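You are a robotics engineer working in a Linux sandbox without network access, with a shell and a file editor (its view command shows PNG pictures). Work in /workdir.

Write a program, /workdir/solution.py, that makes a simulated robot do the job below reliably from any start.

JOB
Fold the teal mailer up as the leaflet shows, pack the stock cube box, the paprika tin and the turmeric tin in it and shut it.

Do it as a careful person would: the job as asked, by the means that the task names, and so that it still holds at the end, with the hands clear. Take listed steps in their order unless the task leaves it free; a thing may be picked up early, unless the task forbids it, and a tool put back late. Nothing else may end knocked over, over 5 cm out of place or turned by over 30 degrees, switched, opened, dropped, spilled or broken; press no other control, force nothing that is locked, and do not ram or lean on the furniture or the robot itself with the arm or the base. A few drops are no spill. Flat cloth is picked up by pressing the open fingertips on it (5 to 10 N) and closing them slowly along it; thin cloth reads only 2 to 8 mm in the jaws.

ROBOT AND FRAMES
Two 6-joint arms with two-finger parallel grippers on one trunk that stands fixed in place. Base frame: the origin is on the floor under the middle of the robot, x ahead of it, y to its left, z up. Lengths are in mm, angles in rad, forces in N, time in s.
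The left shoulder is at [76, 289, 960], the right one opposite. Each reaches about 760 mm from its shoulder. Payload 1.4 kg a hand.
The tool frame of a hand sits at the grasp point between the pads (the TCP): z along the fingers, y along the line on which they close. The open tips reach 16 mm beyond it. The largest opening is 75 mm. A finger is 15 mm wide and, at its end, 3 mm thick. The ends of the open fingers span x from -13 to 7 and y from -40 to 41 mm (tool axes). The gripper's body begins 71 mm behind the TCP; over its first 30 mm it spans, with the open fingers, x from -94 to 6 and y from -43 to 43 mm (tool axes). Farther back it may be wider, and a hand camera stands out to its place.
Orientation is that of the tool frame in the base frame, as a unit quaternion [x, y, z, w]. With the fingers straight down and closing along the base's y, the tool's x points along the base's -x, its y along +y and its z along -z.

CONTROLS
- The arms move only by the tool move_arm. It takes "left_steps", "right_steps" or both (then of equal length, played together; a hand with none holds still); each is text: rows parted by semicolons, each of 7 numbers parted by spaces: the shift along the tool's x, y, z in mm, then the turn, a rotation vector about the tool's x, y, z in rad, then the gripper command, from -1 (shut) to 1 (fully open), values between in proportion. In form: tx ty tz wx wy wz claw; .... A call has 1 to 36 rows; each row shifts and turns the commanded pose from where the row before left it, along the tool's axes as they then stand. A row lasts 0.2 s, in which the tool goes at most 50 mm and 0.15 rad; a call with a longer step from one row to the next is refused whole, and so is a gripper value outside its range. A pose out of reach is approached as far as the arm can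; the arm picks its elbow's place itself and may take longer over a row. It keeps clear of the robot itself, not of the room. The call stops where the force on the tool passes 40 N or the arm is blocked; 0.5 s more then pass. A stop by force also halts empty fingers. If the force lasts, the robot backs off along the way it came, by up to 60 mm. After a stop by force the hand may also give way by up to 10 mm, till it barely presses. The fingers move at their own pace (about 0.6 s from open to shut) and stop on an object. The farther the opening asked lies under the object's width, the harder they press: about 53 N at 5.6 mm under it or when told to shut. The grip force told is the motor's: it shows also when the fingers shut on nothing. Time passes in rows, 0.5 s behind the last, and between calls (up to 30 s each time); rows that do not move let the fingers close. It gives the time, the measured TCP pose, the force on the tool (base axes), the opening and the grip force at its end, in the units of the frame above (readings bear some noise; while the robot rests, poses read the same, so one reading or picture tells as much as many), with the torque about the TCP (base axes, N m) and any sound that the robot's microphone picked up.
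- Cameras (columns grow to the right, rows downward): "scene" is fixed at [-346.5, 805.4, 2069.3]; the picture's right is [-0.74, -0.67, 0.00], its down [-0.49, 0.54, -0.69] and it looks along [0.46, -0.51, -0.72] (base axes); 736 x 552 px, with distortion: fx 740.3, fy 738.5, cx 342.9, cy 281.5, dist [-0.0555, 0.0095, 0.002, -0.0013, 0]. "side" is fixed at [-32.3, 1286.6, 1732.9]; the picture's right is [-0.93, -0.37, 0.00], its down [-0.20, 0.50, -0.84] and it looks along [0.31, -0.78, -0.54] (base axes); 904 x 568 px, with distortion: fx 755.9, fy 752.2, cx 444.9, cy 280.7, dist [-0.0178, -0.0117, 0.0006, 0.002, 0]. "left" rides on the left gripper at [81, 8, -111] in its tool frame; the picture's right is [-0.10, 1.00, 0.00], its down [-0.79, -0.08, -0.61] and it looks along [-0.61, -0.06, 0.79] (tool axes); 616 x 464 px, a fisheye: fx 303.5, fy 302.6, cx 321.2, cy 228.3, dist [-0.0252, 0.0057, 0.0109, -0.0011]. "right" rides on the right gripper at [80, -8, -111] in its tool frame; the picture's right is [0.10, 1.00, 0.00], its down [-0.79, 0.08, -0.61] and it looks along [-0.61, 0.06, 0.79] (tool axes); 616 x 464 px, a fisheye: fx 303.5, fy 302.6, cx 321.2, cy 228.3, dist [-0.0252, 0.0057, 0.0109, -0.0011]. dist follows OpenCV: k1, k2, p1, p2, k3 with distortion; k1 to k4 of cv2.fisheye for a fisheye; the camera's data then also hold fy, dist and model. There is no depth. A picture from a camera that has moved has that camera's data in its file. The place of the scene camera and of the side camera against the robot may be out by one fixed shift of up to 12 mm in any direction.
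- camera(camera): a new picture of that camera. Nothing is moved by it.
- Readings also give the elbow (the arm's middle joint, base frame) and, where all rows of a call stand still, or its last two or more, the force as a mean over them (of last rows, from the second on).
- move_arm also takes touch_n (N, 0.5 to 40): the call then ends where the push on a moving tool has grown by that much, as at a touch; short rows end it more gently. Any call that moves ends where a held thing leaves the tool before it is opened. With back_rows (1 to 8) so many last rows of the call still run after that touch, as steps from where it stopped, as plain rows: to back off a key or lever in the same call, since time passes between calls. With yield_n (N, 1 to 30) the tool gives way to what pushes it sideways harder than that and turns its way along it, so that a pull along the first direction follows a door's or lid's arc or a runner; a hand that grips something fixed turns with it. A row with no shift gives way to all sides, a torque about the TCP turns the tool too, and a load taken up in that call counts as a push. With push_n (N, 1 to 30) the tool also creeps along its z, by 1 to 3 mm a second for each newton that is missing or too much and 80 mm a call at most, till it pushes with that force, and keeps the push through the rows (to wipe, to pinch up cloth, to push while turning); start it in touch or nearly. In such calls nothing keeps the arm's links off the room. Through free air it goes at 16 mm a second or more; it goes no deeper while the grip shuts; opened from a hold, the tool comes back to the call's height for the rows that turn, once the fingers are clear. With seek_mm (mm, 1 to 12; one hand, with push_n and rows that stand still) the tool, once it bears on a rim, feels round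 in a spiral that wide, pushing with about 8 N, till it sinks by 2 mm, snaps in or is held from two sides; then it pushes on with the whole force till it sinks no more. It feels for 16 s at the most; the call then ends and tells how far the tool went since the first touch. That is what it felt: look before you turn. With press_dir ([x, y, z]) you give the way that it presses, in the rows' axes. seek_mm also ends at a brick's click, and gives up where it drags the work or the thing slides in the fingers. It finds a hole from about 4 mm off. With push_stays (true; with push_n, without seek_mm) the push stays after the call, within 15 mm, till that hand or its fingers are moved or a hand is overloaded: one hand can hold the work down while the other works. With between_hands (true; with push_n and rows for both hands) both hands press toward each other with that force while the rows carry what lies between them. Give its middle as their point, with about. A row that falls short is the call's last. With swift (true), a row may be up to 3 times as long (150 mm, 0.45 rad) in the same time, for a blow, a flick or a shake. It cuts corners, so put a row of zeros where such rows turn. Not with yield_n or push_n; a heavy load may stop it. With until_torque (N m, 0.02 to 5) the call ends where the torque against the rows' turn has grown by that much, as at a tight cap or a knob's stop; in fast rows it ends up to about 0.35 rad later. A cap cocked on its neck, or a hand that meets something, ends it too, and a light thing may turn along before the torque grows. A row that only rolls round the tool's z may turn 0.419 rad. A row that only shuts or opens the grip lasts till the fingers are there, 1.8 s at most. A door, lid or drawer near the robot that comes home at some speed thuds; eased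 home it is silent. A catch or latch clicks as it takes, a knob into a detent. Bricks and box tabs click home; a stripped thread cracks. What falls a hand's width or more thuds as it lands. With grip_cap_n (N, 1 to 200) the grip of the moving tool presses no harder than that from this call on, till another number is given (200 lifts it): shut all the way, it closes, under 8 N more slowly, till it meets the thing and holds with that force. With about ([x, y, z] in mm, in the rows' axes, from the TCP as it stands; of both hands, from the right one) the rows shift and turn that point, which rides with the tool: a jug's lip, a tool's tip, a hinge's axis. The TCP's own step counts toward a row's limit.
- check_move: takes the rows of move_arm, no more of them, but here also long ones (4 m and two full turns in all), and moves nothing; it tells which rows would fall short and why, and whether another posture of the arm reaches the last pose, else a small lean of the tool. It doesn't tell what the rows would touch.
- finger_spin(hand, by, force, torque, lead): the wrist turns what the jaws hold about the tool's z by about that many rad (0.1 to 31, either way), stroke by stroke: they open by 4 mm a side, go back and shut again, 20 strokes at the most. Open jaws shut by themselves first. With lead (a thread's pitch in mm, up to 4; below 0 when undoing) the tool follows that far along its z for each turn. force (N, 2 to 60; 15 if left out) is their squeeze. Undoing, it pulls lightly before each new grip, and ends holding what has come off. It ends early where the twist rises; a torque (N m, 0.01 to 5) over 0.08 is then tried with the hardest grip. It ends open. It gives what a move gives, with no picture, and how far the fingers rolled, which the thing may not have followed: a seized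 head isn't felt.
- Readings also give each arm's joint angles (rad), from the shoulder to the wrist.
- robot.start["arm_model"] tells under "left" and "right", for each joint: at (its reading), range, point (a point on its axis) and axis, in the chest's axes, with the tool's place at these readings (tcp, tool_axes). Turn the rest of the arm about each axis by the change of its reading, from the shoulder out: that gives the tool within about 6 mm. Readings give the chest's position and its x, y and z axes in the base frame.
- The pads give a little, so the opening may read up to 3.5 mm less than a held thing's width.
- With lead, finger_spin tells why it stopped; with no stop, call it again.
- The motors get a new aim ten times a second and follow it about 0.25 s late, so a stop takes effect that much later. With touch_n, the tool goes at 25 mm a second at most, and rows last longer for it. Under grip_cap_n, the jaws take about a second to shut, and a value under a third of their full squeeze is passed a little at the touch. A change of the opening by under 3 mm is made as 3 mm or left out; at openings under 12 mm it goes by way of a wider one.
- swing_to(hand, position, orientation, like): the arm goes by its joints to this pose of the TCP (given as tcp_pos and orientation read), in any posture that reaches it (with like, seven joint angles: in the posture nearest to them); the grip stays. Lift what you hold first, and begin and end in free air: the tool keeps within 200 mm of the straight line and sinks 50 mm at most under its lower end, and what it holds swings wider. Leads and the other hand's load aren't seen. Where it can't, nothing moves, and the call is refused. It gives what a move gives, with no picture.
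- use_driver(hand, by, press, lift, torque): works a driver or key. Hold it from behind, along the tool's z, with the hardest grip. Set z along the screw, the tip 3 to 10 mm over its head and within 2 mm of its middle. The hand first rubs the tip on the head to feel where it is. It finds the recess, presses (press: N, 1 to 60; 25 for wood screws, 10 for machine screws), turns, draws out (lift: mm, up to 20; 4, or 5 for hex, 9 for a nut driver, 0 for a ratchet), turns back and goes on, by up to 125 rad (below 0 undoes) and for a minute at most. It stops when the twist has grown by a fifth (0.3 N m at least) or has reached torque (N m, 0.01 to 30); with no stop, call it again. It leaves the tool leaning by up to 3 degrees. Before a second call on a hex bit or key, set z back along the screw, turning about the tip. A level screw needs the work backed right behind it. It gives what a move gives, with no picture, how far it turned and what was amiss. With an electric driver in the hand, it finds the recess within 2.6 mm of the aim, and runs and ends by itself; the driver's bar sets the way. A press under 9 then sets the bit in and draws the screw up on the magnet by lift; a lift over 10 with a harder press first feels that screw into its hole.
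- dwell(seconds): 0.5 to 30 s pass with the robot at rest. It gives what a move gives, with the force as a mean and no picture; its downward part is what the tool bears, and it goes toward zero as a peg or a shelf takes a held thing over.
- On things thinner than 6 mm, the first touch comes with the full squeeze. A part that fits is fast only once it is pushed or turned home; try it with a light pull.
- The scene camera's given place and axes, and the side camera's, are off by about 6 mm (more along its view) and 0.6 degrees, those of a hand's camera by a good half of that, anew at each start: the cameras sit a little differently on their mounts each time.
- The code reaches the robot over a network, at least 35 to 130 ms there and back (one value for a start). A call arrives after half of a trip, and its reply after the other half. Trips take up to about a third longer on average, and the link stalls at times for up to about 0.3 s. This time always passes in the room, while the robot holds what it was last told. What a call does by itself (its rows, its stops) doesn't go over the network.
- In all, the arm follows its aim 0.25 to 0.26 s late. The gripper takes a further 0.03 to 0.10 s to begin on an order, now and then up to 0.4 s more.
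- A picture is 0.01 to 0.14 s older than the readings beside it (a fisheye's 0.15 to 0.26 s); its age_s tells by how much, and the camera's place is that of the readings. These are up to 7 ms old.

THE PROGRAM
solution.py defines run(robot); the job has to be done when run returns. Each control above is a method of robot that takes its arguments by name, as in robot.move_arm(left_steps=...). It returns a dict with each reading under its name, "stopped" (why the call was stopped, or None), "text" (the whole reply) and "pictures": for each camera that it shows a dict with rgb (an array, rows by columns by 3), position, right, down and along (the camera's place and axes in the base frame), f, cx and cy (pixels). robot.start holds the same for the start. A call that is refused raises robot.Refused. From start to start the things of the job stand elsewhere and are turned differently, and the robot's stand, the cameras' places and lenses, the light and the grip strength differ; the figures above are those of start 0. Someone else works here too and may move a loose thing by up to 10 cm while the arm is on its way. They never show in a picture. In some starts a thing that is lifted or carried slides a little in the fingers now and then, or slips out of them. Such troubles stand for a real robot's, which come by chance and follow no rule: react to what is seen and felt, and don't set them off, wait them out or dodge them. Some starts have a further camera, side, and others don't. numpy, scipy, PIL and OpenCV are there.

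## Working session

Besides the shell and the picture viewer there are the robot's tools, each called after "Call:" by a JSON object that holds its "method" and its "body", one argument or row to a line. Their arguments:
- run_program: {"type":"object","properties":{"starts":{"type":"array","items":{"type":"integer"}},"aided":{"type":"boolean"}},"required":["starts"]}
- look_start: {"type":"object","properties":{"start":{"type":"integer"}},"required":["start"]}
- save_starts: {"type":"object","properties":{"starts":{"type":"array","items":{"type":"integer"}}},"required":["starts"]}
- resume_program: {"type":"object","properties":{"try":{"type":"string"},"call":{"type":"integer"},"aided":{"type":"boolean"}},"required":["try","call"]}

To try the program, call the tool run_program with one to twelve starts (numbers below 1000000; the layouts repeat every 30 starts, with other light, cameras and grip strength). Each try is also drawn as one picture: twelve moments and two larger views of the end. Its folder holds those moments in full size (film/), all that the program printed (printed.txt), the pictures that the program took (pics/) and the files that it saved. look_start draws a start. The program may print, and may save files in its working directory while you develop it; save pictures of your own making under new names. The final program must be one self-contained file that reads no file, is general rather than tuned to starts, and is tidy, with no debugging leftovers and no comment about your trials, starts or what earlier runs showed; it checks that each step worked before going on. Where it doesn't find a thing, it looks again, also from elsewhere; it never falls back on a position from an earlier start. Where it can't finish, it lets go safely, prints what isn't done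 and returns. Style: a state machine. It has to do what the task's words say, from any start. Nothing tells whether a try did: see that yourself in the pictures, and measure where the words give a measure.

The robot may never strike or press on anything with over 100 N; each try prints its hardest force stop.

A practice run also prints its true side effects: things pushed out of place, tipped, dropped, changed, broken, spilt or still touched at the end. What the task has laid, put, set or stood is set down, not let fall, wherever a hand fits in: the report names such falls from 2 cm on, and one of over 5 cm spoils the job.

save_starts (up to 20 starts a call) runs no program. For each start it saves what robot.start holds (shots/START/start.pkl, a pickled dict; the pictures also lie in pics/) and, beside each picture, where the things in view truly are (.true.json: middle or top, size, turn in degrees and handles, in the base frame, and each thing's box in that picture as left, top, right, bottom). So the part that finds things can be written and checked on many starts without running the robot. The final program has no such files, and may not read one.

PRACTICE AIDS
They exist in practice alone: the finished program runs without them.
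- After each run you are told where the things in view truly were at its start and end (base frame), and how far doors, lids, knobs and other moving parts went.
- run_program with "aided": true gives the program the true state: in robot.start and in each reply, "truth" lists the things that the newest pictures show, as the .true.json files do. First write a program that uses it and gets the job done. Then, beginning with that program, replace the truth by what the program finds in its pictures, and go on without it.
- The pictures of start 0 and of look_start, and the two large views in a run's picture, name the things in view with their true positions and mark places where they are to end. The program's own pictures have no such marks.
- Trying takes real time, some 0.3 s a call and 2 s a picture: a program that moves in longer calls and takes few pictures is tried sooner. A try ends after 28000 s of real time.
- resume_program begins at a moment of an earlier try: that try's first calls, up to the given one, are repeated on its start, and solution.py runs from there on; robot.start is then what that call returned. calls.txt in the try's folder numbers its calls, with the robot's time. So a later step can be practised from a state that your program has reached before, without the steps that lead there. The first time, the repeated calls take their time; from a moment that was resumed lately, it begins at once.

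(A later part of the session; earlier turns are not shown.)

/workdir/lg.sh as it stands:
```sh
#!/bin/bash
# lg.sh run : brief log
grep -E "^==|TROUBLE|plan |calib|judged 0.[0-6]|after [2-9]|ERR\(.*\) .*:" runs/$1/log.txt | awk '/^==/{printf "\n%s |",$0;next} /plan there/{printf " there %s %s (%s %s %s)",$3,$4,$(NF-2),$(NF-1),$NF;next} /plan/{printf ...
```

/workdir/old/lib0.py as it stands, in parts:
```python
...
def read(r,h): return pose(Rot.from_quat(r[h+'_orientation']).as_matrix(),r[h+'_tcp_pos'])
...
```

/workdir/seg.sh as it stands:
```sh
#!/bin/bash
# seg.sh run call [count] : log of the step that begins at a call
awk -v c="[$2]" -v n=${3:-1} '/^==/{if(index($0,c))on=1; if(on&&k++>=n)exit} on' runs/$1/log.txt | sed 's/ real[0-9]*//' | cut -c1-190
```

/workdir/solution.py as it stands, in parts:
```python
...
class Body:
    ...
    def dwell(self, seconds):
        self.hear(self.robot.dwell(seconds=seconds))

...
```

View /tmp/a.png

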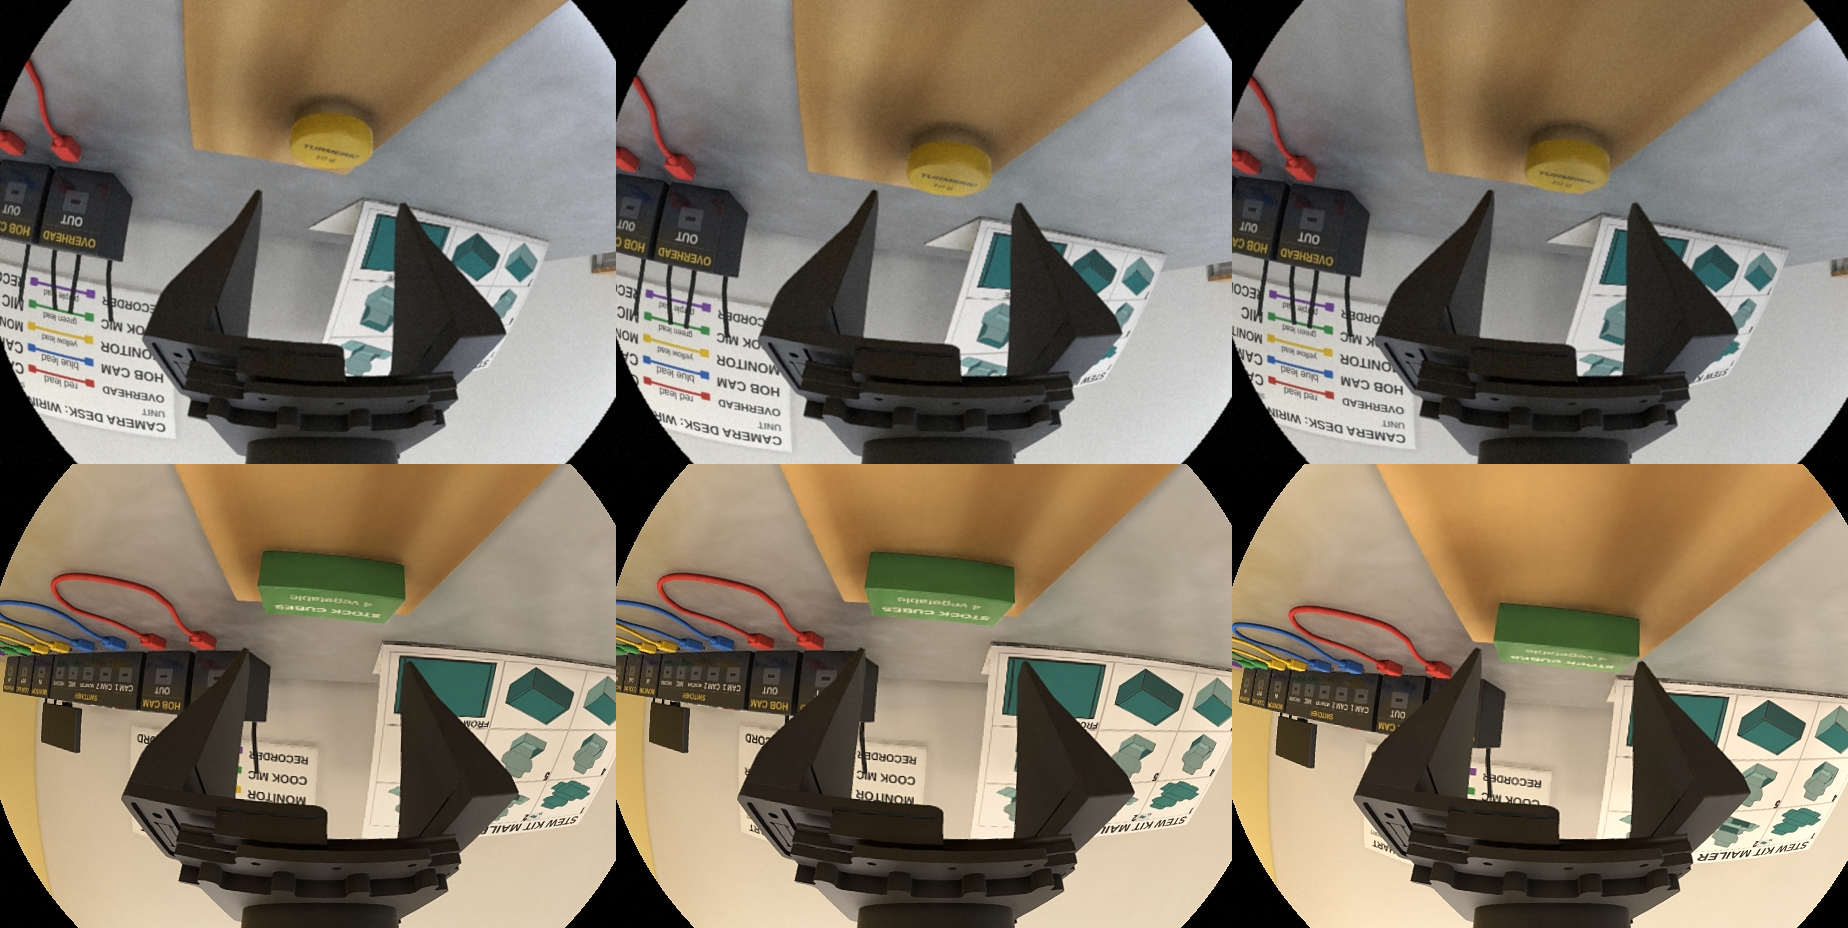

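```bash
cd /workdir && cat > /tmp/probe.py <<'E'
import numpy as np
def run(robot):
    def show(tag,r):
        print(tag,'|',*[f"{h[0]} {np.round(r[h+'_tcp_pos'],1)} F{r[h+'_ft_force'][2]:.0f}" for h in('left','right')],'|',r['stopped'],[l[:170] for l in r['text'].split('\n') if 'reach' in l or 'command' in l])
        return r
    def rows(n,x=0,y=0,z=0,c=-1): return ';'.join([f'{x} {y} {z} 0 0 0 {c}']*n)
    def wiggle(tag):
        out=[]
        for s in(1,-1):
            robot.move_arm(left_steps=rows(1,30*s,30*s,-30*s)+';'+rows(3,-10*s,-10*s,10*s),right_steps=rows(1,30*s,30*s,-30*s)+';'+rows(3,-10*s,-10*s,10*s))
            r=robot.dwell(seconds=0.5);out.append([r[h+'_tcp_pos'] for h in('left','right')])
        print(tag,'mean',np.round(np.mean(out,0),1).tolist(),'half',np.round((np.array(out[0])-out[1])/2,1).tolist())
    show('start',robot.start)
    for h,s in(('left',1),('right',-1)):
        r=show('swing',robot.swing_to(hand=h,position=[345,440*s,860],orientation=[0,1,0,0],like=robot.start[h+'_joint angles']))
    wiggle('after swing (345,440,860)')
    for h,s in(('left',1),('right',-1)):
        r=show('swing2',robot.swing_to(hand=h,position=[345,440*s,863],orientation=[0,1,0,0],like=r[h+'_joint angles']))
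    wiggle('after swing (345,440,863)')
    show('left down',robot.move_arm(left_steps=rows(10,0,0,9)+';'+rows(10,0,0,4)))
    show('dwell',robot.dwell(seconds=1))
    show('right far',robot.move_arm(left_steps=rows(14),right_steps=rows(14,0,0,-45)))
    show('dwell',robot.dwell(seconds=1))
    show('right back',robot.move_arm(left_steps=rows(14),right_steps=rows(14,0,0,10)))
    show('swing',robot.swing_to(hand='right',position=[345,-440,860],orientation=[0,1,0,0],like=r['right_joint angles']))
    show('right down',robot.move_arm(left_steps=rows(36),right_steps=rows(10,0,0,9)+';'+rows(26,0,0,5)))
    show('dwell',robot.dwell(seconds=1))
    show('both up 130',robot.move_arm(left_steps=rows(10,0,0,-13),right_steps=rows(10,0,0,-13)))
    wiggle('left should be 863')
E
cp /tmp/probe.py solution.py
```

```text
(no output)
```

Call:
{"method": "run_program", "body": {
  "starts": [0],
  "aided": true
}}

```text
start 0: the program crashed; ended at 3 s after 3 calls; force stops 0; side effects: none; picture: runs/100_start0/film.png
truly, at the start (base frame, mm): teal mailer middle [433.0, 108.0, 741.0], turned -103.0 degrees; stock cube box middle [597.0, -249.0, 762.0], turned -72.0 degrees; teal mailer inside top [437.0, 107.0, 743.0], turned -103.0 degrees; paprika tin middle [516.0, -275.0, 762.0], turned -72.0 degrees; turmeric tin middle [435.0, -302.0, 762.0], turned -72.0 degrees; teal mailer front wall middle [348.0, 128.0, 741.0], turned to 0.0 degrees (shut 90.0, open 0.0); teal mailer right front ear middle [321.0, 10.0, 741.0], turned to -0.0 degrees (shut 90.0, open 0.0); teal mailer right outer wall middle [404.0, -16.0, 741.0], turned to -0.0 degrees (shut 90.0, open 0.0); teal mailer left front ear middle [377.0, 246.0, 741.0], turned to -0.0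 degrees (shut 90.0, open 0.0); teal mailer right wall top middle [396.0, -47.0, 741.0], turned to 0.0 degrees (shut 90.0, open 0.0); teal mailer right inner wall middle [389.0, -78.0, 741.0], turned to 0.0 degrees (shut 90.0, open 0.0); teal mailer left outer wall middle [463.0, 232.0, 741.0], turned to -0.0 degrees (shut 90.0, open 0.0); teal mailer back wall middle [519.0, 88.0, 741.0], turned to -0.0 degrees (shut 90.0, open 0.0); teal mailer right back ear middle [490.0, -30.0, 741.0], turned to 0.0 degrees (shut 90.0, open 0.0); teal mailer left wall top middle [470.0, 264.0, 741.0], turned to 0.0 degrees (shut 90.0, open 0.0); teal mailer left back ear middle [546.0, 206.0, 741.0], turned to 0.0 degrees (shut 90.0, open 0.0)
truly, at the end (base frame, mm): teal mailer middle [433.0, 108.0, 741.0], turned -103.0 degrees; stock cube box middle [597.0, -249.0, 762.0], turned -72.0 degrees; teal mailer inside top [437.0, 107.0, 743.0], turned -103.0 degrees; paprika tin middle [516.0, -275.0, 762.0], turned -72.0 degrees; turmeric tin middle [435.0, -302.0, 762.0], turned -72.0 degrees; teal mailer left inner wall middle [478.0, 295.0, 741.0], turned to 0.0 degrees (shut 90.0, open 0.0); teal mailer left front ear middle [377.0, 246.0, 741.0], turned to -0.0 degrees (shut 90.0, open 0.0); teal mailer left wall top middle [470.0, 264.0, 741.0], turned to 0.0 degrees (shut 90.0, open 0.0); goods board middle [516.0, -275.0, 746.0], turned -72.0 degrees; teal mailer left outer wall middle [463.0, 232.0, 741.0], turned to -0.0 degrees (shut 90.0, open 0.0); teal mailer left back ear middle [546.0, 206.0, 741.0], turned to 0.0 degrees (shut 90.0, open 0.0); red lead middle [656.0, -460.0, 743.0]; teal mailer front wall middle [348.0, 128.0, 741.0], turned to 0.0 degrees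 (shut 90.0, open 0.0); blue lead middle [656.0, -610.0, 743.0]; teal mailer right inner wall middle [389.0, -78.0, 741.0], turned to 0.0 degrees (shut 90.0, open 0.0); teal mailer left lid wing middle [629.0, 173.0, 741.0], turned to 0.0 degrees (shut 90.0, open 0.0)
truly, parts that move: teal mailer front wall turns from 90 (shut) to 0 (open) degrees: 0 at the start, 0 to 0 on the way, 0 at the end; teal mailer right front ear turns from 90 (shut) to 0 (open) degrees: -0 at the start, -0 to -0 on the way, -0 at the end; teal mailer right outer wall turns from 90 (shut) to 0 (open) degrees: -0 at the start, -0 to -0 on the way, -0 at the end; teal mailer left front ear turns from 90 (shut) to 0 (open) degrees: -0 at the start, -0 to -0 on the way, -0 at the end; teal mailer right wall top turns from 90 (shut) to 0 (open) degrees: 0 at the start, 0 to 0 on the way, 0 at the end; teal mailer right inner wall turns from 90 (shut) to 0 (open) degrees: 0 at the start, 0 to 0 on the way, 0 at the end; teal mailer left outer wall turns from 90 (shut) to 0 (open) degrees: -0 at the start, -0 to -0 on the way, -0 at the end; teal mailer back wall turns from 90 (shut) to 0 (open) degrees: -0 at the start, -0 to -0 on the way, -0 at the end
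start | l [321.4  89.4 953.7] F1 r [ 232.  -495.5  988.6] F0 | None []
swing | l [348.5 442.  864.4] F2 r [ 232.2 -495.4  988.6] F-0 | None []
swing | l [347.9 442.9 864.5] F1 r [ 345.9 -442.   862.1] F1 | None []
Traceback (most recent call last):
  File "solution.py", line 16, in run
    wiggle('after swing (345,440,860)')
    ~~~~~~^^^^^^^^^^^^^^^^^^^^^^^^^^^^^
  File "solution.py", line 10, in wiggle
    robot.move_arm(left_steps=rows(1,30*s,30*s,-30*s)+';'+rows(3,-10*s,-10*s,10*s),right_steps=rows(1,30*s,30*s,-30*s)+';'+rows(3,-10*s,-10*s,10*s))
    ~~~~~~~~~~~~~~^^^^^^^^^^^^^^^^^^^^^^^^^^^^^^^^^^^^^^^^^^^^^^^^^^^^^^^^^^^^^^^^^^^^^^^^^^^^^^^^^^^^^^^^^^^^^^^^^^^^^^^^^^^^^^^^^^^^^^^^^^^^^^^^^^
Refused: row 1 steps farther than a row can; nothing moved
```

```bash
cd /workdir && sed -i 's/rows(1,30\*s,30\*s,-30\*s)/rows(2,15*s,15*s,-15*s)/g' /tmp/probe.py && cp /tmp/probe.py solution.py
```

```text
(no output)
```

Call:
{"method": "run_program", "body": {
  "starts": [0],
  "aided": true
}}

```text
start 0: the program ran to its end; ended at 43 s after 25 calls; force stops 1, the hardest at 42 N; side effects: none; picture: runs/101_start0/film.png
truly, at the start (base frame, mm): teal mailer middle [433.0, 108.0, 741.0], turned -103.0 degrees; stock cube box middle [597.0, -249.0, 762.0], turned -72.0 degrees; teal mailer inside top [437.0, 107.0, 743.0], turned -103.0 degrees; paprika tin middle [516.0, -275.0, 762.0], turned -72.0 degrees; turmeric tin middle [435.0, -302.0, 762.0], turned -72.0 degrees; teal mailer front wall middle [348.0, 128.0, 741.0], turned to 0.0 degrees (shut 90.0, open 0.0); teal mailer right front ear middle [321.0, 10.0, 741.0], turned to -0.0 degrees (shut 90.0, open 0.0); teal mailer right outer wall middle [404.0, -16.0, 741.0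], turned to -0.0 degrees (shut 90.0, open 0.0); teal mailer left front ear middle [377.0, 246.0, 741.0], turned to -0.0 degrees (shut 90.0, open 0.0); teal mailer right wall top middle [396.0, -47.0, 741.0], turned to 0.0 degrees (shut 90.0, open 0.0); teal mailer right inner wall middle [389.0, -78.0, 741.0], turned to 0.0 degrees (shut 90.0, open 0.0); teal mailer left outer wall middle [463.0, 232.0, 741.0], turned to -0.0 degrees (shut 90.0, open 0.0); teal mailer back wall middle [519.0, 88.0, 741.0], turned to -0.0 degrees (shut 90.0, open 0.0); teal mailer right back ear middle [490.0, -30.0, 741.0], turned to 0.0 degrees (shut 90.0, open 0.0); teal mailer left wall top middle [470.0, 264.0, 741.0], turned to 0.0 degrees (shut 90.0, open 0.0); teal mailer left back ear middle [546.0, 206.0, 741.0], turned to 0.0 degrees (shut 90.0, open 0.0)
truly, at the end (base frame, mm): teal mailer middle [433.0, 108.0, 741.0], turned -103.0 degrees; stock cube box middle [597.0, -249.0, 762.0], turned -72.0 degrees; teal mailer inside top [437.0, 107.0, 743.0], turned -103.0 degrees; paprika tin middle [516.0, -275.0, 762.0], turned -72.0 degrees; turmeric tin middle [435.0, -302.0, 762.0], turned -72.0 degrees; teal mailer left inner wall middle [478.0, 295.0, 741.0], turned to 0.0 degrees (shut 90.0, open 0.0); teal mailer left front ear middle [377.0, 246.0, 741.0], turned to -0.0 degrees (shut 90.0, open 0.0); teal mailer left wall top middle [470.0, 264.0, 741.0], turned to 0.0 degrees (shut 90.0, open 0.0); teal mailer left outer wall middle [463.0, 232.0, 741.0], turned to -0.0 degrees (shut 90.0, open 0.0); goods board middle [516.0, -275.0, 746.0], turned -72.0 degrees; teal mailer left back ear middle [546.0, 206.0, 741.0], turned to 0.0 degrees (shut 90.0, open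 0.0); red lead middle [656.0, -460.0, 743.0]; teal mailer front wall middle [348.0, 128.0, 741.0], turned to 0.0 degrees (shut 90.0, open 0.0); blue lead middle [656.0, -610.0, 743.0]; teal mailer right inner wall middle [389.0, -78.0, 741.0], turned to 0.0 degrees (shut 90.0, open 0.0); teal mailer left lid wing middle [629.0, 173.0, 741.0], turned to 0.0 degrees (shut 90.0, open 0.0)
truly, parts that move: teal mailer front wall turns from 90 (shut) to 0 (open) degrees: 0 at the start, 0 to 0 on the way, 0 at the end; teal mailer right front ear turns from 90 (shut) to 0 (open) degrees: -0 at the start, -0 to -0 on the way, -0 at the end; teal mailer right outer wall turns from 90 (shut) to 0 (open) degrees: -0 at the start, -0 to -0 on the way, -0 at the end; teal mailer left front ear turns from 90 (shut) to 0 (open) degrees: -0 at the start, -0 to -0 on the way, -0 at the end; teal mailer right wall top turns from 90 (shut) to 0 (open) degrees: 0 at the start, 0 to 0 on the way, 0 at the end; teal mailer right inner wall turns from 90 (shut) to 0 (open) degrees: 0 at the start, 0 to 0 on the way, 0 at the end; teal mailer left outer wall turns from 90 (shut) to 0 (open) degrees: -0 at the start, -0 to -0 on the way, -0 at the end; teal mailer back wall turns from 90 (shut) to 0 (open) degrees: -0 at the start, -0 to -0 on the way, -0 at the end
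start | l [321.4  89.4 953.7] F1 r [ 232.  -495.5  988.6] F0 | None []
swing | l [347.3 441.1 863. ] F1 r [ 232.2 -495.4  988.6] F-0 | None []
swing | l [346.9 441.6 863. ] F2 r [ 345.5 -441.5  862.4] F-0 | None []
after swing (345,440,860) mean [[344.8, 440.0, 858.0], [344.2, -440.4, 859.3]] half [[-2.1, 0.7, 2.3], [-1.4, 2.3, 3.2]]
swing2 | l [344.  438.2 858.5] F-2 r [ 345.5 -442.7  856.1] F-0 | None []
swing2 | l [344.1 438.3 858.4] F-1 r [ 342.8 -440.7  857.9] F-2 | None []
after swing (345,440,863) mean [[344.9, 440.3, 862.9], [345.2, -440.0, 862.8]] half [[-2.3, -0.1, 2.5], [-1.7, 1.4, 1.9]]
left down | l [348.5 441.3 753.4] F13 r [ 346.8 -441.4  860.9] F-1 | None []
dwell | l [348.5 441.3 753.4] F13 r [ 346.8 -441.3  860.9] F-0 | None []
right far | l [348.5 441.3 753.4] F13 r [ 344.  -439.8 1019.3] F2 | None ['right hand out of reach, approached as far as the arm can: row 4 (row 4: joint 4 at its end (1 is at the shoulder); short by 24.0 mm and 0.0 rad)']
dwell | l [348.5 441.3 753.4] F13 r [ 344.1 -439.5 1019.3] F0 | None []
right back | l [348.5 441.3 753.4] F13 r [ 345.6 -441.4  882.7] F1 | None []
swing | l [348.5 441.3 753.4] F14 r [ 346.  -440.8  863.6] F3 | None []
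right down | l [346.7 440.5 756. ] F0 r [ 336.  -438.1  755.8] F4 | stopped in row 28 (right hand): the force on the tool passed its limit at 42 N (the readings are from after the stop); the commanded pose is now the measured one ['stopped in row 28 (right hand): the force on the tool passed its limit at 42 N (the readings are from after the stop); the commanded pose is now the measured one']
dwell | l [348.2 441.2 755.7] F1 r [ 336.5 -437.5  755.8] F4 | None []
both up 130 | l [345.1 438.2 878.6] F-2 r [ 348.9 -442.4  873.8] F-3 | None []
left should be 863 mean [[348.4, 440.4, 882.6], [350.0, -442.2, 879.2]] half [[-3.1, 0.8, 2.2], [-0.9, 1.9, 2.4]]
```

```bash
cd /workdir && head -12 runs/101_start0/calls.txt; for r in 99 98 109 108; do echo "-- $r"; ./lg.sh 099_start$r | sed 's/ERR([^)]*)//g; s/ e[LR][FB]:[-0-9/]*//g; s/ [ti][LR]:[-0-9/]*//g' | grep -n "TROUBLE\|roll" | cut -c1-200; done
```

```text
1 1.4 s swing_to
2 2.4 s swing_to
3 4.0 s move_arm
4 5.0 s dwell
5 6.6 s move_arm
6 7.6 s dwell
7 8.4 s swing_to
8 9.2 s swing_to
9 10.7 s move_arm
10 11.8 s dwell
11 13.3 s move_arm
12 14.4 s dwell
-- 99
16:roll right side in [408] t816 | 13.2 m2.3 there 7.1 m3.9 (386 15 5) 3.1 m6.0
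17:roll right side in [424] t859 | 10.3 m2.3 there 9.5 m2.9 (399 76 -4)  oR:27/7
20:roll right side in [504] t1014 | 11.1 m-3.9 there 5.5 m3.7 (392 32 7) 0.9 m8.6 
21:roll right side in [521] t1061 | 19.1 m1.2 there 5.2 m4.8 (421 59 -18) 5.2 m15.9 
22:roll right side in [535] t1099 | 3.5 m5.7 
23:roll right side in [574] t1157 | 4.5 m5.0 
24:roll right side in [613] t1215 | 48.6 m-1.4 there 6.8 m4.2 (429 85 -3) 0.5 m10.7 
25:roll right side in [628] t1252 | 8.6 m3.0 there 6.7 m3.9 (411 66 -1) 
28:roll left side in [712] t1423 | 2.4 m5.9 
36:pack turmeric tin [939] t1870 | 5.3 m1.4   TROUBLE the turmeric tin has moved 
37:pack turmeric tin [950] t1892 | 5.4 m1.3   TROUBLE the turmeric tin has moved 
38:pack turmeric tin [961] t1914 | 5.6 m1.2   TROUBLE the turmeric tin is not under the hand 
39:pack turmeric tin [972] t1937 | 5.4 m1.7   TROUBLE the turmeric tin is not under the hand   judged 0.49  flap:39/63
-- 98
1:   TROUBLE mailer has moved M(376,186,-9)   calibrated [371.3 191.2 -7.8] [2 3 2 2 2 2 5 2 3 5 2 3 2 2 2 2 3 3 1 2]
6:set back wall [212] t368 | 71.2 m4.1   TROUBLE the left hand has run into the card   TROUBLE right hand out of reach, approached as far as the arm can: row 20 (row 20: joint 4 at its end (1 is at th
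8:set back wall [250] t441 | 0.6 m4.4   TROUBLE the left hand has run into the card   TROUBLE right hand out of reach, approached as far as the arm can: row 13 (row 13: the arm would meet the other ar
9:set back wall [270] t481 | 1.2 m4.7   TROUBLE the left hand has run into the card   TROUBLE right hand out of reach, approached as far as the arm can: row 20 (row 20: joint 4 at its end (1 is at the
23:roll right side in [600] t1161 | 8.2 m0.5 there 5.8 m5.0 (477 142 14)  oR:28/10
25:roll right side in [665] t1275 | 2.4 m6.4 
26:roll right side in [703] t1329 | 14.6 m-6.5 there 5.8 m-6.3 (459 131 12) 0.0 m10.4 
27:roll right side in [720] t1378 | 9.4 m-7.0 there 7.6 m-6.9 (435 130 19) 
28:roll right side in [768] t1453 | 0.8 m8.6   TROUBLE the mailer has moved
-- 109
18:roll right side in [433] t893 | 2.6 m6.5 
22:roll left side in [534] t1100 | 6.3 m1.2 
28:pack stock cube box [697] t1444 | 6.2 m1.4   TROUBLE the stock cube box has moved 
30:pack paprika tin [730] t1508 |   TROUBLE there is no room in the mailer for the paprika tin 
31:pack paprika tin [736] t1515 |   TROUBLE there is no room in the mailer for the paprika tin 
32:pack paprika tin [742] t1523 |   TROUBLE there is no room in the mailer for the paprika tin 
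33:pack paprika tin [748] t1530 |   TROUBLE there is no room in the mailer for the paprika tin 
-- 108
15:turn left front ear in [360] t727 | 4.3 m1.8   TROUBLE the right hand cannot reach [465 174 760]   TROUBLE right hand out of reach, approached as far as the arm can: row 7 (row 7: the arm can't tak
21:roll right side in [518] t1022 | 4.0 m2.7 
25:roll left side in [622] t1223 | 11.8 m-3.7 there 9.0 m3.1 (424 87 -4) 
```

```bash
cd /workdir && ./seg.sh 099_start99 424 | cut -c1-140; ./seg.sh 099_start99 535 | cut -c1-140 | head -36;  ./seg.sh 099_start109 433 | cut -c1-140 | head -30
```

```text
== roll the right side in [424] t859
  plan 10.3 m2.3 48 -8 -29 -1 -6 44 -95 -8 28
  plan there 9.5 m2.9 48 -8 -31 -1 -2 52 -75 -9 36 399 76 -4
  confirmed 0.75 [0.3 -0.3 0 ] B=89
  entered 1.8 oR=13
  1.0 lag[0 0 -2] P[0 0 1] H16 s0
  2.0 lag[2 -4 1] P[0 1 1] H15 s0 oR=23 tR=6 iR=5
  3.0 lag[1 -7 -2] P[0 1 2] H14 s1 eRB=84 oR=37 tR=7 iR=6
  4.0 lag[0 -2 0] P[0 1 1] H15 s1 B=88 eRB=85 oR=50
  5.0 lag[-1 0 1] P[0 1 1] H15 s1 B=87 eRB=86 oR=64
  6.0 lag[2 -2 -1] P[0 2 1] H16 s0 eRB=88 oR=78 tR=6
  7.0 lag[1 -6 -2] P[0 2 0] H15 s1 eRF=90 eRB=90 oR=90 tR=8 iR=7
  8.0 lag[-1 -2 -2] P[0 1 -1] H15 s1 w38/38 tR=13 iR=11
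  9.0 lag[-1 -4 -3] P[0 1 -1] H15 s1 w47/47 M(403,22,7) tR=28 iR=14
  10.0 lag[0 -9 -5] P[0 1 -2] H14 s1 w47/48 tR=43
  11.0 lag[-2 -6 -8] P[0 1 -3] H14 s1 w44/43 M(404,22,7) tR=54 iR=13
  11.7 lag[-2 -4 -9] P[0 0 -5] H16 s0 w40/40 tR=60 iR=12
  12.2 lag[-3 -4 -11] P[0 -1 -6] H15 s0 w37/38 tR=65 iR=11
  12.4 lag[-2 -5 -12] P[-1 -1 -7] H16 s0 w36/37 tR=67
  12.6 lag[-3 -4 -12] P[-1 -2 -9] H15 s0 w36/36 tR=69
  12.8 lag[-2 -4 -12] P[-1 -2 -10] H15 s0 w36/35 tR=70
  13.0 lag[-4 -3 -12] P[-1 -3 -11] H16 s0 w33/35 tR=74 iR=10
  13.2 lag[-3 -3 -13] P[-2 -3 -12] H15 s1 w33/34 tR=75
  13.4 lag[-2 -5 -13] P[-2 -3 -12] H14 s1 w33/33 tR=77
  13.6 lag[-1 -4 -13] P[-1 -2 -12] H15 s1 w33/33 tR=79
  13.8 lag[-2 -4 -14] P[-1 -2 -12] H15 s1 w33/33 tR=80
  14.0 lag[-1 -3 -15] P[-1 -2 -12] H15 s1 w33/32 M(404,22,8) eRF=89 eRB=89 oR=89 tR=83
  14.2 lag[-3 7 -13] P[-1 -3 -12] H16 s0 w31/32 eRF=88 eRB=88 oR=81 tR=92 iR=13
  14.4 lag[-3 7 -14] P[-1 -1 -12] H14 s1 w31/31 tR=91 iR=15
  14.6 lag[-1 4 -13] P[-1 0 -12] H15 s1 w31/31 tR=90 iR=17
  held
  judged 0.80 M(411,-24,8) eLF=67 eLB=85
  SEEN (400.6,-31.5,6.5) F=88 B=87 lid=-1 flap=2 eLF=68 eRF=88 eLB=86 eRB=84 oR=27 tR=6 iR=35 wL=25 ERR(-2,0,-0) oR:27/7 tR:6/34 iR:35/0
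== roll the right side in [535] t1099
  plan 3.5 m5.7 47 -9 -28 2 -7 52 -59 -11 32
  confirmed 0.75 [1.1 0.3 0.1] B=86
  entered 1.4
  1.0 lag[1 -4 -0] P[0 1 0] H15 s0 oR=26 tR=46
  2.0 lag[0 -1 -3] P[0 2 -0] H16 s1 oR=38 tR=54 iR=2
  3.0 lag[-1 -2 -1] P[0 2 -1] H16 s1 oR=47 tR=63 iR=4
  4.0 lag[-2 1 5] P[0 1 -2] H16 s0 eRB=84 oR=57 tR=71 iR=5
  5.0 lag[1 2 3] P[0 1 -1] H13 s0 eRB=87 oR=70 tR=75 iR=6
  6.0 lag[5 -14 -7] P[0 3 -2] H17 s1 w48/48 M(426,63,-17) eRB=84 oR=33 tR=109 iR=10
  6.4 lag[3 -13 -8] P[1 2 -4] H15 s0 w45/46 eRB=87 oR=35
  7.2 lag[3 -14 -12] P[1 0 -5] H15 s1 w42/42 eRB=91 oR=37
  7.4 lag[3 -14 -13] P[1 -2 -7] H14 s1 w42/41
  7.6 lag[5 -15 -13] P[1 -3 -8] H14 s1 w42/40
  7.8 lag[5 -14 -13] P[2 -3 -9] H16 s1 w38/39 eRF=90 eRB=92 oR=38
  8.0 lag[3 -13 -14] P[2 -3 -9] H16 s1 w38/38 eRB=93 oR=37
  8.2 lag[4 -14 -14] P[1 -3 -9] H16 s1 w38/37
  8.4 lag[4 -14 -14] P[1 -4 -9] H14 s1 w38/37
  8.6 lag[4 -12 -14] P[1 -4 -10] H16 s1 w35/36 eRF=91 tR=110
  8.8 lag[4 -13 -15] P[1 -4 -10] H14 s1 w35/35 eRB=94
  9.0 lag[4 -13 -15] P[1 -5 -10] H15 s1 w35/34
  9.2 lag[4 -13 -16] P[1 -5 -10] H15 s1 w35/34
  9.4 lag[4 -13 -17] P[1 -5 -11] H15 s1 w35/33 eRB=93
  9.6 lag[4 -10 -16] P[1 -4 -11] H15 s1 w32/33 eRF=92 eRB=94
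  9.8 lag[4 -12 -17] P[1 -4 -11] H15 s1 w32/32 F=89
  held
  judged 0.79 M(423,50,-18) eLF=81 eRF=88 eRB=83 tR=34
  SEEN (413.7,41.7,-19.3) F=88 B=85 lid=-1 flap=2 eLF=82 eRF=90 eLB=86 eRB=84 oL=1 oR=22 tR=5 iR=28 wL=24 ERR(-2,-2,-0) tR:5/34 iR:28/0
== roll the right side in [433] t893
  plan 2.6 m6.5 48 -7 -28 0 -2 44 -79 -10 27
  confirmed 0.79 [3.1 -1.1 0.2]
  entered 2.8
  1.0 lag[0 -1 -2] P[0 0 1] H15 s2 oR=12
  2.0 lag[3 -4 -0] P[0 1 1] H17 s1 oR=22 tR=5 iR=4
  3.0 lag[3 -6 1] P[0 1 2] H15 s1 B=86 oR=35 tR=7 iR=6
  4.0 lag[2 -2 1] P[1 1 2] H16 s2 M(419,176,21) B=85 oR=49
  5.0 lag[1 0 -3] P[1 1 1] H15 s1 B=84 eRB=85 oR=63
  6.0 lag[2 -2 -2] P[1 2 0] H15 s1 eRB=87 oR=77
  7.0 lag[1 0 -0] P[1 1 -0] H15 s1 eRF=89 eRB=89 oR=89
  8.0 lag[1 1 3] P[1 2 -1] H16 s2 w37/38 eRF=90 eRB=90 oR=90 tR=11 iR=9
  9.0 lag[-2 3 -1] P[1 2 -1] H15 s2 w46/47 tR=24 iR=13
  10.0 lag[-1 -5 -3] P[1 3 -2] H13 s2 w49/48 tR=45
  11.0 lag[0 -10 -2] P[0 2 -4] H16 s2 w43/43 tR=65 iR=12
  12.0 lag[0 -6 1] P[0 1 -5] H15 s2 w38/38 tR=84 iR=14
  13.0 lag[-1 3 3] P[0 -2 -5] H15 s1 w34/34 tR=90 iR=30
  14.0 lag[-3 0 3] P[0 -1 -5] H14 s1 w31/32 F=85 B=85 tR=93 iR=40
  15.0 lag[-2 3 2] P[0 -1 -4] H14 s0 w29/30 tR=95 iR=51
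  16.0 lag[-1 -1 1] P[-1 0 -4] H16 s1 w26/27 F=86 B=86 tR=98 iR=56
  17.0 lag[0 -3 -3] P[-1 0 -3] H15 s2 w20/19 tR=89 iR=73
  18.0 lag[-1 -5 -5] P[0 0 -2] H16 s1 w18/10 tR=82 iR=84
  18.8 lag[-1 -4 -5] P[-1 -1 -1] H16 s1 w16/2 tR=77 iR=91
  19.0 lag[-3 2 -5] P[-1 -1 -1] H12 s1 tR=69 iR=110
  squeezed w8.8 tR=70
  rocked 7 w9.4 gap 55 tR=74 iR=106
  rocked 13 w11.5 gap 36 M(420,176,21) tR=80 iR=100 heard: click, click
  held
  judged 0.75 F=88 tR=81 iR=98
  SEEN (418.9,177.0,21.0) F=87 B=88 flap=2 eLF=89 eRF=87 eLB=81 eRB=82 oR=90 tR=79 iR=101 wL=16 wR=1 ERR(1,1,-0) eRB:82/90
```

```bash
cd /workdir && cat > /tmp/lags.py <<'E'
import re,glob,sys
for f in sorted(glob.glob(sys.argv[2] if len(sys.argv)>2 else 'runs/09[0-9]_*/log.txt')):
    for seg in open(f).read().split('\n== ')[1:]:
        if not re.match(sys.argv[1],seg): continue
        rows=re.findall(r'\n +([\d.]+) lag\[ ?(-?\d+) (-?\d+) (-?\d+) ?\].*? w(\d+)/',seg)
        if rows: print(f[5:17],seg[:14],'OK ' if 'click' in seg or 'lid=9' in seg else 'BAD',' '.join(f'{r[0]}:{r[2] if "roll" in seg[:5] else r[1]},{r[3]}' for r in rows[:9]))
E
python /tmp/lags.py roll; python /tmp/lags.py tuck 'runs/0[6-9][0-9]_*/log.txt'
```

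```text
098_start63/ roll the right OK  8.0:-6,-3 9.0:-5,-4 10.0:-10,-4 11.0:-6,-1 12.0:0,4 13.0:2,2 14.0:-1,3 15.0:0,0 16.0:-1,5
098_start63/ roll the left  OK  8.0:4,-2 9.0:2,-5 10.0:5,-3 11.0:7,-1 12.0:5,1 13.0:-3,1 14.0:0,3 15.0:-2,1 16.0:-1,-0
098_start65/ roll the right BAD 8.0:-2,-0 9.0:-4,-3 10.0:-7,-4 11.0:-7,-5 12.0:-4,-3 13.0:-1,-7 13.6:-1,-10 13.9:-1,-11 14.1:0,-12
098_start68/ roll the right OK  8.0:1,1 9.0:1,-1 10.0:-5,-3 11.0:-9,-3 12.0:-3,5 13.0:0,3 14.0:2,1 15.0:-1,2 16.0:2,2
098_start68/ roll the left  OK  8.0:-1,5 9.0:1,1 10.0:4,-1 11.0:5,-0 12.0:4,2 13.0:-1,3 14.0:0,2 15.0:0,1 16.0:-1,3
098_start70/ roll the right OK  8.0:-3,-4 9.0:-2,-5 10.0:-8,-6 11.0:-8,-5 12.0:0,5 13.0:2,4 14.0:0,5 15.0:2,1 16.0:-1,2
098_start70/ roll the left  OK  8.0:4,-3 9.0:6,-4 10.0:9,-4 11.0:7,-1 12.0:5,2 13.0:-5,3 14.0:0,4 15.0:-1,2 16.0:-2,2
098_start72/ roll the right BAD 8.0:-3,-2 9.0:-6,-4 10.0:-10,-5 11.0:-5,-8 11.7:-7,-10 12.0:-3,-12 12.2:-6,-11 12.4:-1,-13 12.6:-6,-12
098_start72/ roll the right BAD 5.7:5,9 6.6:1,8 7.6:-1,6 8.6:2,5 9.6:8,2 10.6:7,-0 11.6:3,-5 12.6:11,-7 13.6:19,-3
098_start72/ roll the right BAD 6.7:8,15 7.5:0,15 8.5:-2,9 9.5:-3,4 10.5:-9,2 11.1:3,6 12.1:2,-1 13.1:-1,-5 14.1:-4,-7
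099_start103 roll the right OK  6.3:0,-3 7.3:4,-1 8.3:2,-6 9.2:-7,-7 10.1:-8,-4 11.1:-1,-0 12.1:6,3 13.1:1,5 14.1:2,1
099_start103 roll the left  OK  7.0:4,-1 8.0:3,-2 9.0:7,-2 10.0:6,-1 11.0:3,1 12.0:-4,1 13.0:0,3 14.0:-2,1 15.0:-1,4
099_start106 roll the right OK  7.0:-1,1 8.0:2,2 9.0:-2,-3 10.0:-7,-0 11.0:-5,4 12.0:1,1 13.0:1,-0 14.0:-1,-0 15.0:-1,4
099_start106 roll the left  OK  7.0:6,-1 8.0:7,-2 9.0:10,-1 10.0:7,-3 11.0:5,-2 12.0:-2,3 13.0:-1,2 14.0:-1,1 15.0:0,3
099_start107 roll the right OK  8.0:1,2 9.0:1,1 10.0:-3,-1 11.0:-8,-0 12.0:-5,-1 13.0:0,4 14.0:-2,3 15.0:1,3 16.0:-1,3
099_start107 roll the left  OK  7.0:0,0 8.0:4,-1 9.0:7,-4 10.0:6,-3 11.0:4,2 12.0:-4,1 13.0:-2,2 14.0:-3,-0 15.0:-1,0
099_start108 roll the right OK  7.3:1,2 8.3:-2,-5 9.3:-5,-6 10.3:-7,-7 11.1:-5,-0 12.1:-4,2 13.1:4,7 14.1:1,5 15.1:0,3
099_start108 roll the left  OK  7.5:-3,-0 8.5:1,-2 9.5:1,-3 10.5:5,-3 11.5:4,-3 12.5:-4,1 13.5:-2,3 14.5:-3,1 15.5:-2,1
099_start109 roll the right OK  8.0:1,3 9.0:3,-1 10.0:-5,-3 11.0:-10,-2 12.0:-6,1 13.0:3,3 14.0:0,3 15.0:3,2 16.0:-1,1
099_start109 roll the left  OK  8.0:-2,2 9.0:2,-1 10.0:5,-3 11.0:6,-2 12.0:4,0 13.0:-1,1 14.0:0,0 15.0:-2,1 16.0:-1,2
099_start118 roll the right OK  8.0:-1,2 9.0:-1,-2 10.0:-7,-5 11.0:-7,-6 11.9:-7,-1 12.9:2,0 13.9:0,2 14.9:0,1 15.9:2,2
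099_start118 roll the left  OK  8.0:3,-2 9.0:6,-3 10.0:7,-4 11.0:6,-5 12.0:3,-2 13.0:-5,2 14.0:-1,1 15.0:-2,1 16.0:0,2
099_start94/ roll the right OK  7.0:0,4 8.0:2,-2 9.0:-4,-4 10.0:-8,-1 11.0:-8,2 12.0:2,1 13.0:-2,4 14.0:0,3 15.0:-1,3
099_start94/ roll the left  OK  7.0:3,-2 8.0:4,-2 9.0:7,-2 10.0:7,-1 11.0:3,2 12.0:-2,2 13.0:0,1 14.0:-3,-0 15.0:-1,2
099_start98/ roll the right BAD 8.0:-1,2 9.0:-1,-3 10.0:-7,-6 11.0:-8,-9 11.7:-8,-11 11.9:-7,-12 12.1:-4,-13 12.3:-3,-13 12.5:-4,-14
099_start98/ roll the right BAD 6.0:-11,-7 6.2:-10,-8 7.0:-9,-11 7.2:-9,-12 7.4:-7,-13 7.6:-9,-14 7.8:-10,-15 8.0:-7,-15 8.2:-8,-15
099_start98/ roll the right BAD 7.0:3,9 7.9:0,3 8.9:-2,-2 9.9:-7,-7 10.6:-6,-7 11.1:-9,-8 11.3:-3,-2 12.3:-3,-7 13.0:-7,-10
099_start99/ roll the right BAD 8.0:-2,-2 9.0:-4,-3 10.0:-9,-5 11.0:-6,-8 11.7:-4,-9 12.2:-4,-11 12.4:-5,-12 12.6:-4,-12 12.8:-4,-12
099_start99/ roll the right BAD 6.0:-14,-7 6.4:-13,-8 7.2:-14,-12 7.4:-14,-13 7.6:-15,-13 7.8:-14,-13 8.0:-13,-14 8.2:-14,-14 8.4:-14,-14
099_start99/ roll the right BAD 7.0:-11,-7 8.0:-9,-8 8.7:-8,-11 9.0:-8,-12 9.2:-7,-11 9.4:-8,-12 9.6:-9,-12 9.8:-8,-12 10.0:-8,-12
099_start99/ roll the right OK  6.0:-3,6 7.0:1,3 8.0:1,7 9.0:2,8 10.0:3,0 11.0:0,-1 12.0:-5,-3 12.9:-4,-3
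099_start99/ roll the left  OK  8.0:0,2 9.0:2,0 10.0:7,-2 11.0:8,-1 12.0:3,3 13.0:-4,1 14.0:-1,3 15.0:-3,0 16.0:-3,1
085_start0/l tuck the flap  BAD 1.0:2,0 2.0:2,-3 3.0:5,-4 4.0:0,-8 4.9:-3,-11 5.7:-1,-2 6.7:-1,-3 7.7:-5,1 8.7:-4,-1
088_start37/ tuck the flap  BAD 1.0:-3,2 2.0:0,-7 3.0:6,-8 4.0:-2,-10 4.8:-8,-14 5.3:-6,-7 6.1:-4,-5 6.9:-8,-2 7.9:-5,3
098_start63/ tuck the flap  BAD 1.0:0,-0 2.0:5,-4 3.0:3,-6 4.0:1,-7 5.0:-4,-8 5.8:-4,-9 6.5:-4,-8 7.2:-1,5 8.2:-3,0
098_start68/ tuck the flap  BAD 1.0:0,-0 2.0:2,-3 3.0:4,-6 4.0:-2,-10 4.8:-7,-9 5.5:-6,-2 6.5:-10,-3 7.4:-12,-5 8.1:-12,-5
098_start68/ tuck the flap  BAD 1.0:2,3 2.0:6,6 3.0:8,6 4.0:6,3 5.0:-5,-0 6.0:-7,-5 6.8:-9,-5 7.0:-6,-4 7.0:-7,-4
098_start68/ tuck the flap  BAD 1.0:2,3 2.0:7,8 3.0:10,8 4.0:3,1 5.0:-1,-2 6.0:-7,-3 6.0:-7,-3 6.0:-6,-3 6.0:-6,-2
098_start70/ tuck the flap  BAD 1.0:0,6 2.0:1,-2 3.0:6,-5 4.0:-1,-8 4.9:-4,-7 5.7:-7,-5 6.6:-10,-4 7.4:-11,-5 8.1:-9,-2
098_start70/ tuck the flap  BAD 1.0:1,4 2.0:4,8 3.0:10,9 4.0:4,-3 5.0:5,-9 5.6:4,-8 6.0:3,-10 6.0:3,-10 6.0:4,-10
098_start70/ tuck the flap  BAD 1.0:2,5 2.0:4,7 3.0:7,8 4.0:4,2 5.0:4,-3 6.0:3,-5 6.0:3,-6 6.0:3,-6 6.0:3,-6
098_start70/ tuck the flap  BAD 1.0:3,6 2.0:6,9 3.0:7,7 4.0:6,3 5.0:5,-2 6.0:4,-6 6.0:4,-6 6.0:4,-6 6.0:4,-6
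099_start103 tuck the flap  OK  1.0:1,-1 2.0:0,-1 3.0:4,-2 4.0:-1,-4 5.0:-4,-7 5.9:-3,-1 6.9:5,5 7.9:6,6 8.9:5,6
099_start106 tuck the flap  OK  1.0:2,5 2.0:-5,-1 2.9:3,1 3.9:-4,-7 4.8:-4,-7 5.7:2,7 6.7:6,11 7.7:7,12 8.7:5,9
099_start107 tuck the flap  OK  1.0:3,-1 2.0:1,0 3.0:0,-1 4.0:-1,-4 5.0:-4,-8 5.8:3,4 6.8:5,6 7.8:9,4 8.8:6,6
099_start108 tuck the flap  BAD 1.0:1,-1 2.0:-3,-2 3.0:0,-2 4.0:-1,-2 5.0:0,-3 6.0:3,9 7.0:1,-2 8.0:-1,-11 8.4:-3,-13
099_start108 tuck the flap  BAD 1.0:-3,-4 2.0:-13,-10 3.0:-4,-9 3.7:-4,-14 3.9:-2,-7 4.4:7,23 5.4:5,18 6.4:2,4 7.4:8,7
099_start108 tuck the flap  BAD 1.0:-1,1 2.0:-10,-12 3.0:1,-4 4.0:1,-4 5.0:10,22 6.0:9,12 7.0:5,7 8.0:-4,2 9.0:-7,-4
099_start108 tuck the flap  BAD 1.0:-2,-1 2.0:-10,-11 3.0:2,-2 4.0:0,-3 5.0:11,22 6.0:9,13 7.0:6,8 8.0:-3,2 9.0:-8,-4
```

```bash
cd /workdir && awk '/^== roll the right/{n++} /^==/{on=/roll the right/} on' runs/098_start65/log.txt | cut -c1-130 | sed -n 1,48p
```

```text
== roll the right side in [440] t932 real2705
  plan 0.3 m9.4 48 -8 -28 0 2 41 -78 -3 24
  confirmed 0.79 [2.1 0.7 0.1] B=61
  1.0 lag[2 -3 1] P[0 0 1] H15 s0 oR=12
  2.0 lag[2 -5 -2] P[0 1 1] H16 s0 oR=24 tR=6 iR=5
  3.0 lag[3 -5 -0] P[1 1 2] H15 s0 oR=36 tR=7 iR=6
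  4.0 lag[1 0 -2] P[1 1 1] H16 s1 oR=50
  5.0 lag[-1 0 -1] P[1 1 1] H14 s1 oR=64 tR=6
  6.0 lag[-1 0 -0] P[1 2 -0] H15 s1 eRF=88 eRB=83 oR=78
  7.0 lag[0 -2 -0] P[0 2 -1] H15 s1 eRF=90 eRB=91 oR=90 tR=9 iR=7
  8.0 lag[0 -2 -0] P[0 2 -1] H15 s1 w37/38 eRB=92 tR=11 iR=10
  9.0 lag[0 -4 -3] P[0 2 -1] H16 s1 w46/47 eRB=94 tR=26 iR=14
  10.0 lag[-1 -7 -4] P[0 2 -2] H14 s1 w49/48 eRB=97 tR=43
  11.0 lag[-2 -7 -5] P[0 1 -3] H14 s1 w43/43 eRB=98 tR=48 iR=24
  12.0 lag[-2 -4 -3] P[0 0 -5] H16 s1 w40/38 eRF=91 eRB=97 tR=40 iR=52
  13.0 lag[-3 -1 -7] P[0 -2 -6] H15 s2 w34/34 eRF=92 eRB=94 tR=25 iR=79
  13.6 lag[-2 -1 -10] P[-1 -2 -6] H15 s2 w34/33 B=62 eRF=99 oR=91 tR=23 iR=86
  13.9 lag[-2 -1 -11] P[-1 -2 -8] H14 s2 w31/32 eRF=96 eRB=93 tR=20 iR=93
  14.1 lag[-2 0 -12] P[-1 -2 -8] H16 s3 w31/32 eRF=95 eRB=92 tR=19 iR=94
  14.3 lag[-3 -1 -14] P[-1 -2 -9] H15 s2 w31/31 iR=95
  14.5 lag[-4 -1 -16] P[-1 -2 -11] H13 s2 w31/31 eRF=96
  14.7 lag[-4 -1 -18] P[-2 -2 -12] H15 s2 w31/31 eRF=100 eRB=93 tR=18
  14.9 lag[-4 -2 -20] P[-2 -1 -12] H16 s2 w31/30 B=63 eRF=104 iR=96
  15.1 lag[-4 -1 -20] P[-2 -2 -12] H16 s2 w31/30 M(393,73,9) eRF=106
  15.3 lag[-4 0 -21] P[-2 -2 -12] H14 s2 w30/29 eRF=108 tR=14 iR=99
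  15.5 lag[-4 -1 -22] P[-1 -1 -12] H16 s2 w30/29 iR=100
  15.7 lag[-3 -1 -21] P[-1 -1 -12] H15 s1 w30/28
  15.9 lag[-3 -2 -23] P[-1 -1 -12] H15 s1 w30/28
  held
  judged 0.60 after 14 eRF=87 oR=52 tR=23 iR=58
  SEEN (404.2,67.2,8.1) F=88 B=64 lid=-2 eLF=91 eRF=95 eLB=82 eRB=80 oL=-1 oR=-4 tL=4 tR=-6 iL=-2 iR=-7 wL=21 ERR(1,-1,-0) eRF:95/
```

```bash
cd /workdir && awk '/^==/{h=$0} /SEEN/{match($0,/ B=[-0-9]+/);b=substr($0,RSTART+3,RLENGTH-3);match($0,/ F=[-0-9]+/);printf "%s F%s B%s; ",substr(h,4,22),substr($0,RSTART+3,RLENGTH-3),b}' runs/098_start65/log.txt | cut -c1-900; echo; grep -n "B=6[0-9]\|B=7[0-9]\|TROUBLE" runs/098_start65/log.txt | tail -12 | cut -c1-200; for f in runs/099_*/log.txt; do awk -v f=$f '/^==/{h=$0} /SEEN/&&h~/crease the (left|right)|right front ear/{match($0,/ B=[-0-9]+/);b=substr($0,RSTART+3,RLENGTH-3);match($0,/ F=[-0-9]+/);printf "F%s B%s; ",substr($0,RSTART+3,RLENGTH-3),b} END{print f}' $f; done
```

```text
 F-2 B-2; lift the left wing [57 F-1 B-1; lift the left wing [77 F-2 B-2; raise the back wall [9 F-1 B60; set the back wall [133 F-2 B94; crease the front wall  F31 B91; set the front wall [18 F95 B91; turn the left back ear F95 B91; turn the left back ear F95 B82; turn the left back ear F95 B83; turn the left front ea F87 B82; turn the right back ea F87 B57; turn the right back ea F87 B59; turn the right front e F88 B59; crease the right side  F88 B60; crease the right side  F88 B62; roll the right side in F88 B64; crease the right side  F88 B66; crease the right side  F88 B68; crease the right side  F88 B69; 

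256:  14.9 lag[-4 -2 -20] P[-2 -1 -12] H16 s2 w31/30 B=63 eRF=104 iR=96
264:  SEEN (404.2,67.2,8.1) F=88 B=64 lid=-2 eLF=91 eRF=95 eLB=82 eRB=80 oL=-1 oR=-4 tL=4 tR=-6 iL=-2 iR=-7 wL=21 ERR(1,-1,-0) eRF:95/87 oR:-4/52 tR:-6/23 iR:-7/58
269:  tipped F[-5.2 -4.7 17.3] M(402,65,789,9,t27) B=61 oR=62
270:  free M(401,75,760,9,t11) B=64 oR=52
272:  SEEN (415.7,70.5,8.4) F=88 B=66 lid=-3 eLF=91 eRF=94 eLB=82 eRB=80 oL=-1 oR=-3 tL=2 tR=-13 iL=-2 iR=-13 wL=21 ERR(0,0,-0) eRF:94/87 oR:-3/52 tR:-13/23 iR:-13/58
275:  confirmed 0.39 [1.3 -0.3 0 ] B=65
277:  tipped F[-2.8 -4.8 15.7] M(410,66,786,9,t27) B=66 eRF=88 oR=66
280:  SEEN (425.0,70.6,9.0) F=88 B=68 lid=-3 eLF=91 eRF=93 eLB=82 eRB=80 oL=-1 oR=-4 tL=2 tR=-11 iL=-1 iR=-12 wL=22 ERR(0,-0,0) eRF:93/87 oR:-4/52 tR:-11/23 iR:-12/58
283:  confirmed 0.41 [-0.1 0 0.1] B=67
285:  tipped F[-1.9 -3.7 15.7] M(425,68,788,9,t27) B=66 oR=65
286:  free M(423,76,761,10,t11) B=68 oR=52
288:  SEEN (435.5,70.8,9.7) F=88 B=69 lid=-2 eLF=91 eRF=93 eLB=82 eRB=80 oL=-1 oR=-3 tL=3 tR=-12 iL=-2 iR=-13 wL=21 ERR(0,-0,-0) eRF:93/87 oR:-3/51 tR:-12/23 iR:-13/58
F86 B76; F87 B76; F87 B78; F87 B79; F88 B88; F87 B88; runs/099_start103/log.txt
F90 B86; F89 B86; F89 B86; F89 B86; F89 B89; F89 B89; runs/099_start106/log.txt
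F89 B82; F89 B83; F89 B89; runs/099_start107/log.txt
F89 B84; F89 B85; F89 B85; F87 B89; runs/099_start108/log.txt
F86 B87; F83 B87; F83 B87; F88 B89; F88 B89; runs/099_start109/log.txt
F88 B85; F88 B85; F88 B86; F88 B89; runs/099_start118/log.txt
F88 B88; F89 B88; F89 B89; F89 B89; F88 B89; F88 B89; runs/099_start94/log.txt
F89 B87; F89 B87; F89 B86; F89 B87; runs/099_start98/log.txt
F91 B88; F87 B88; F87 B88; F88 B89; runs/099_start99/log.txt
```

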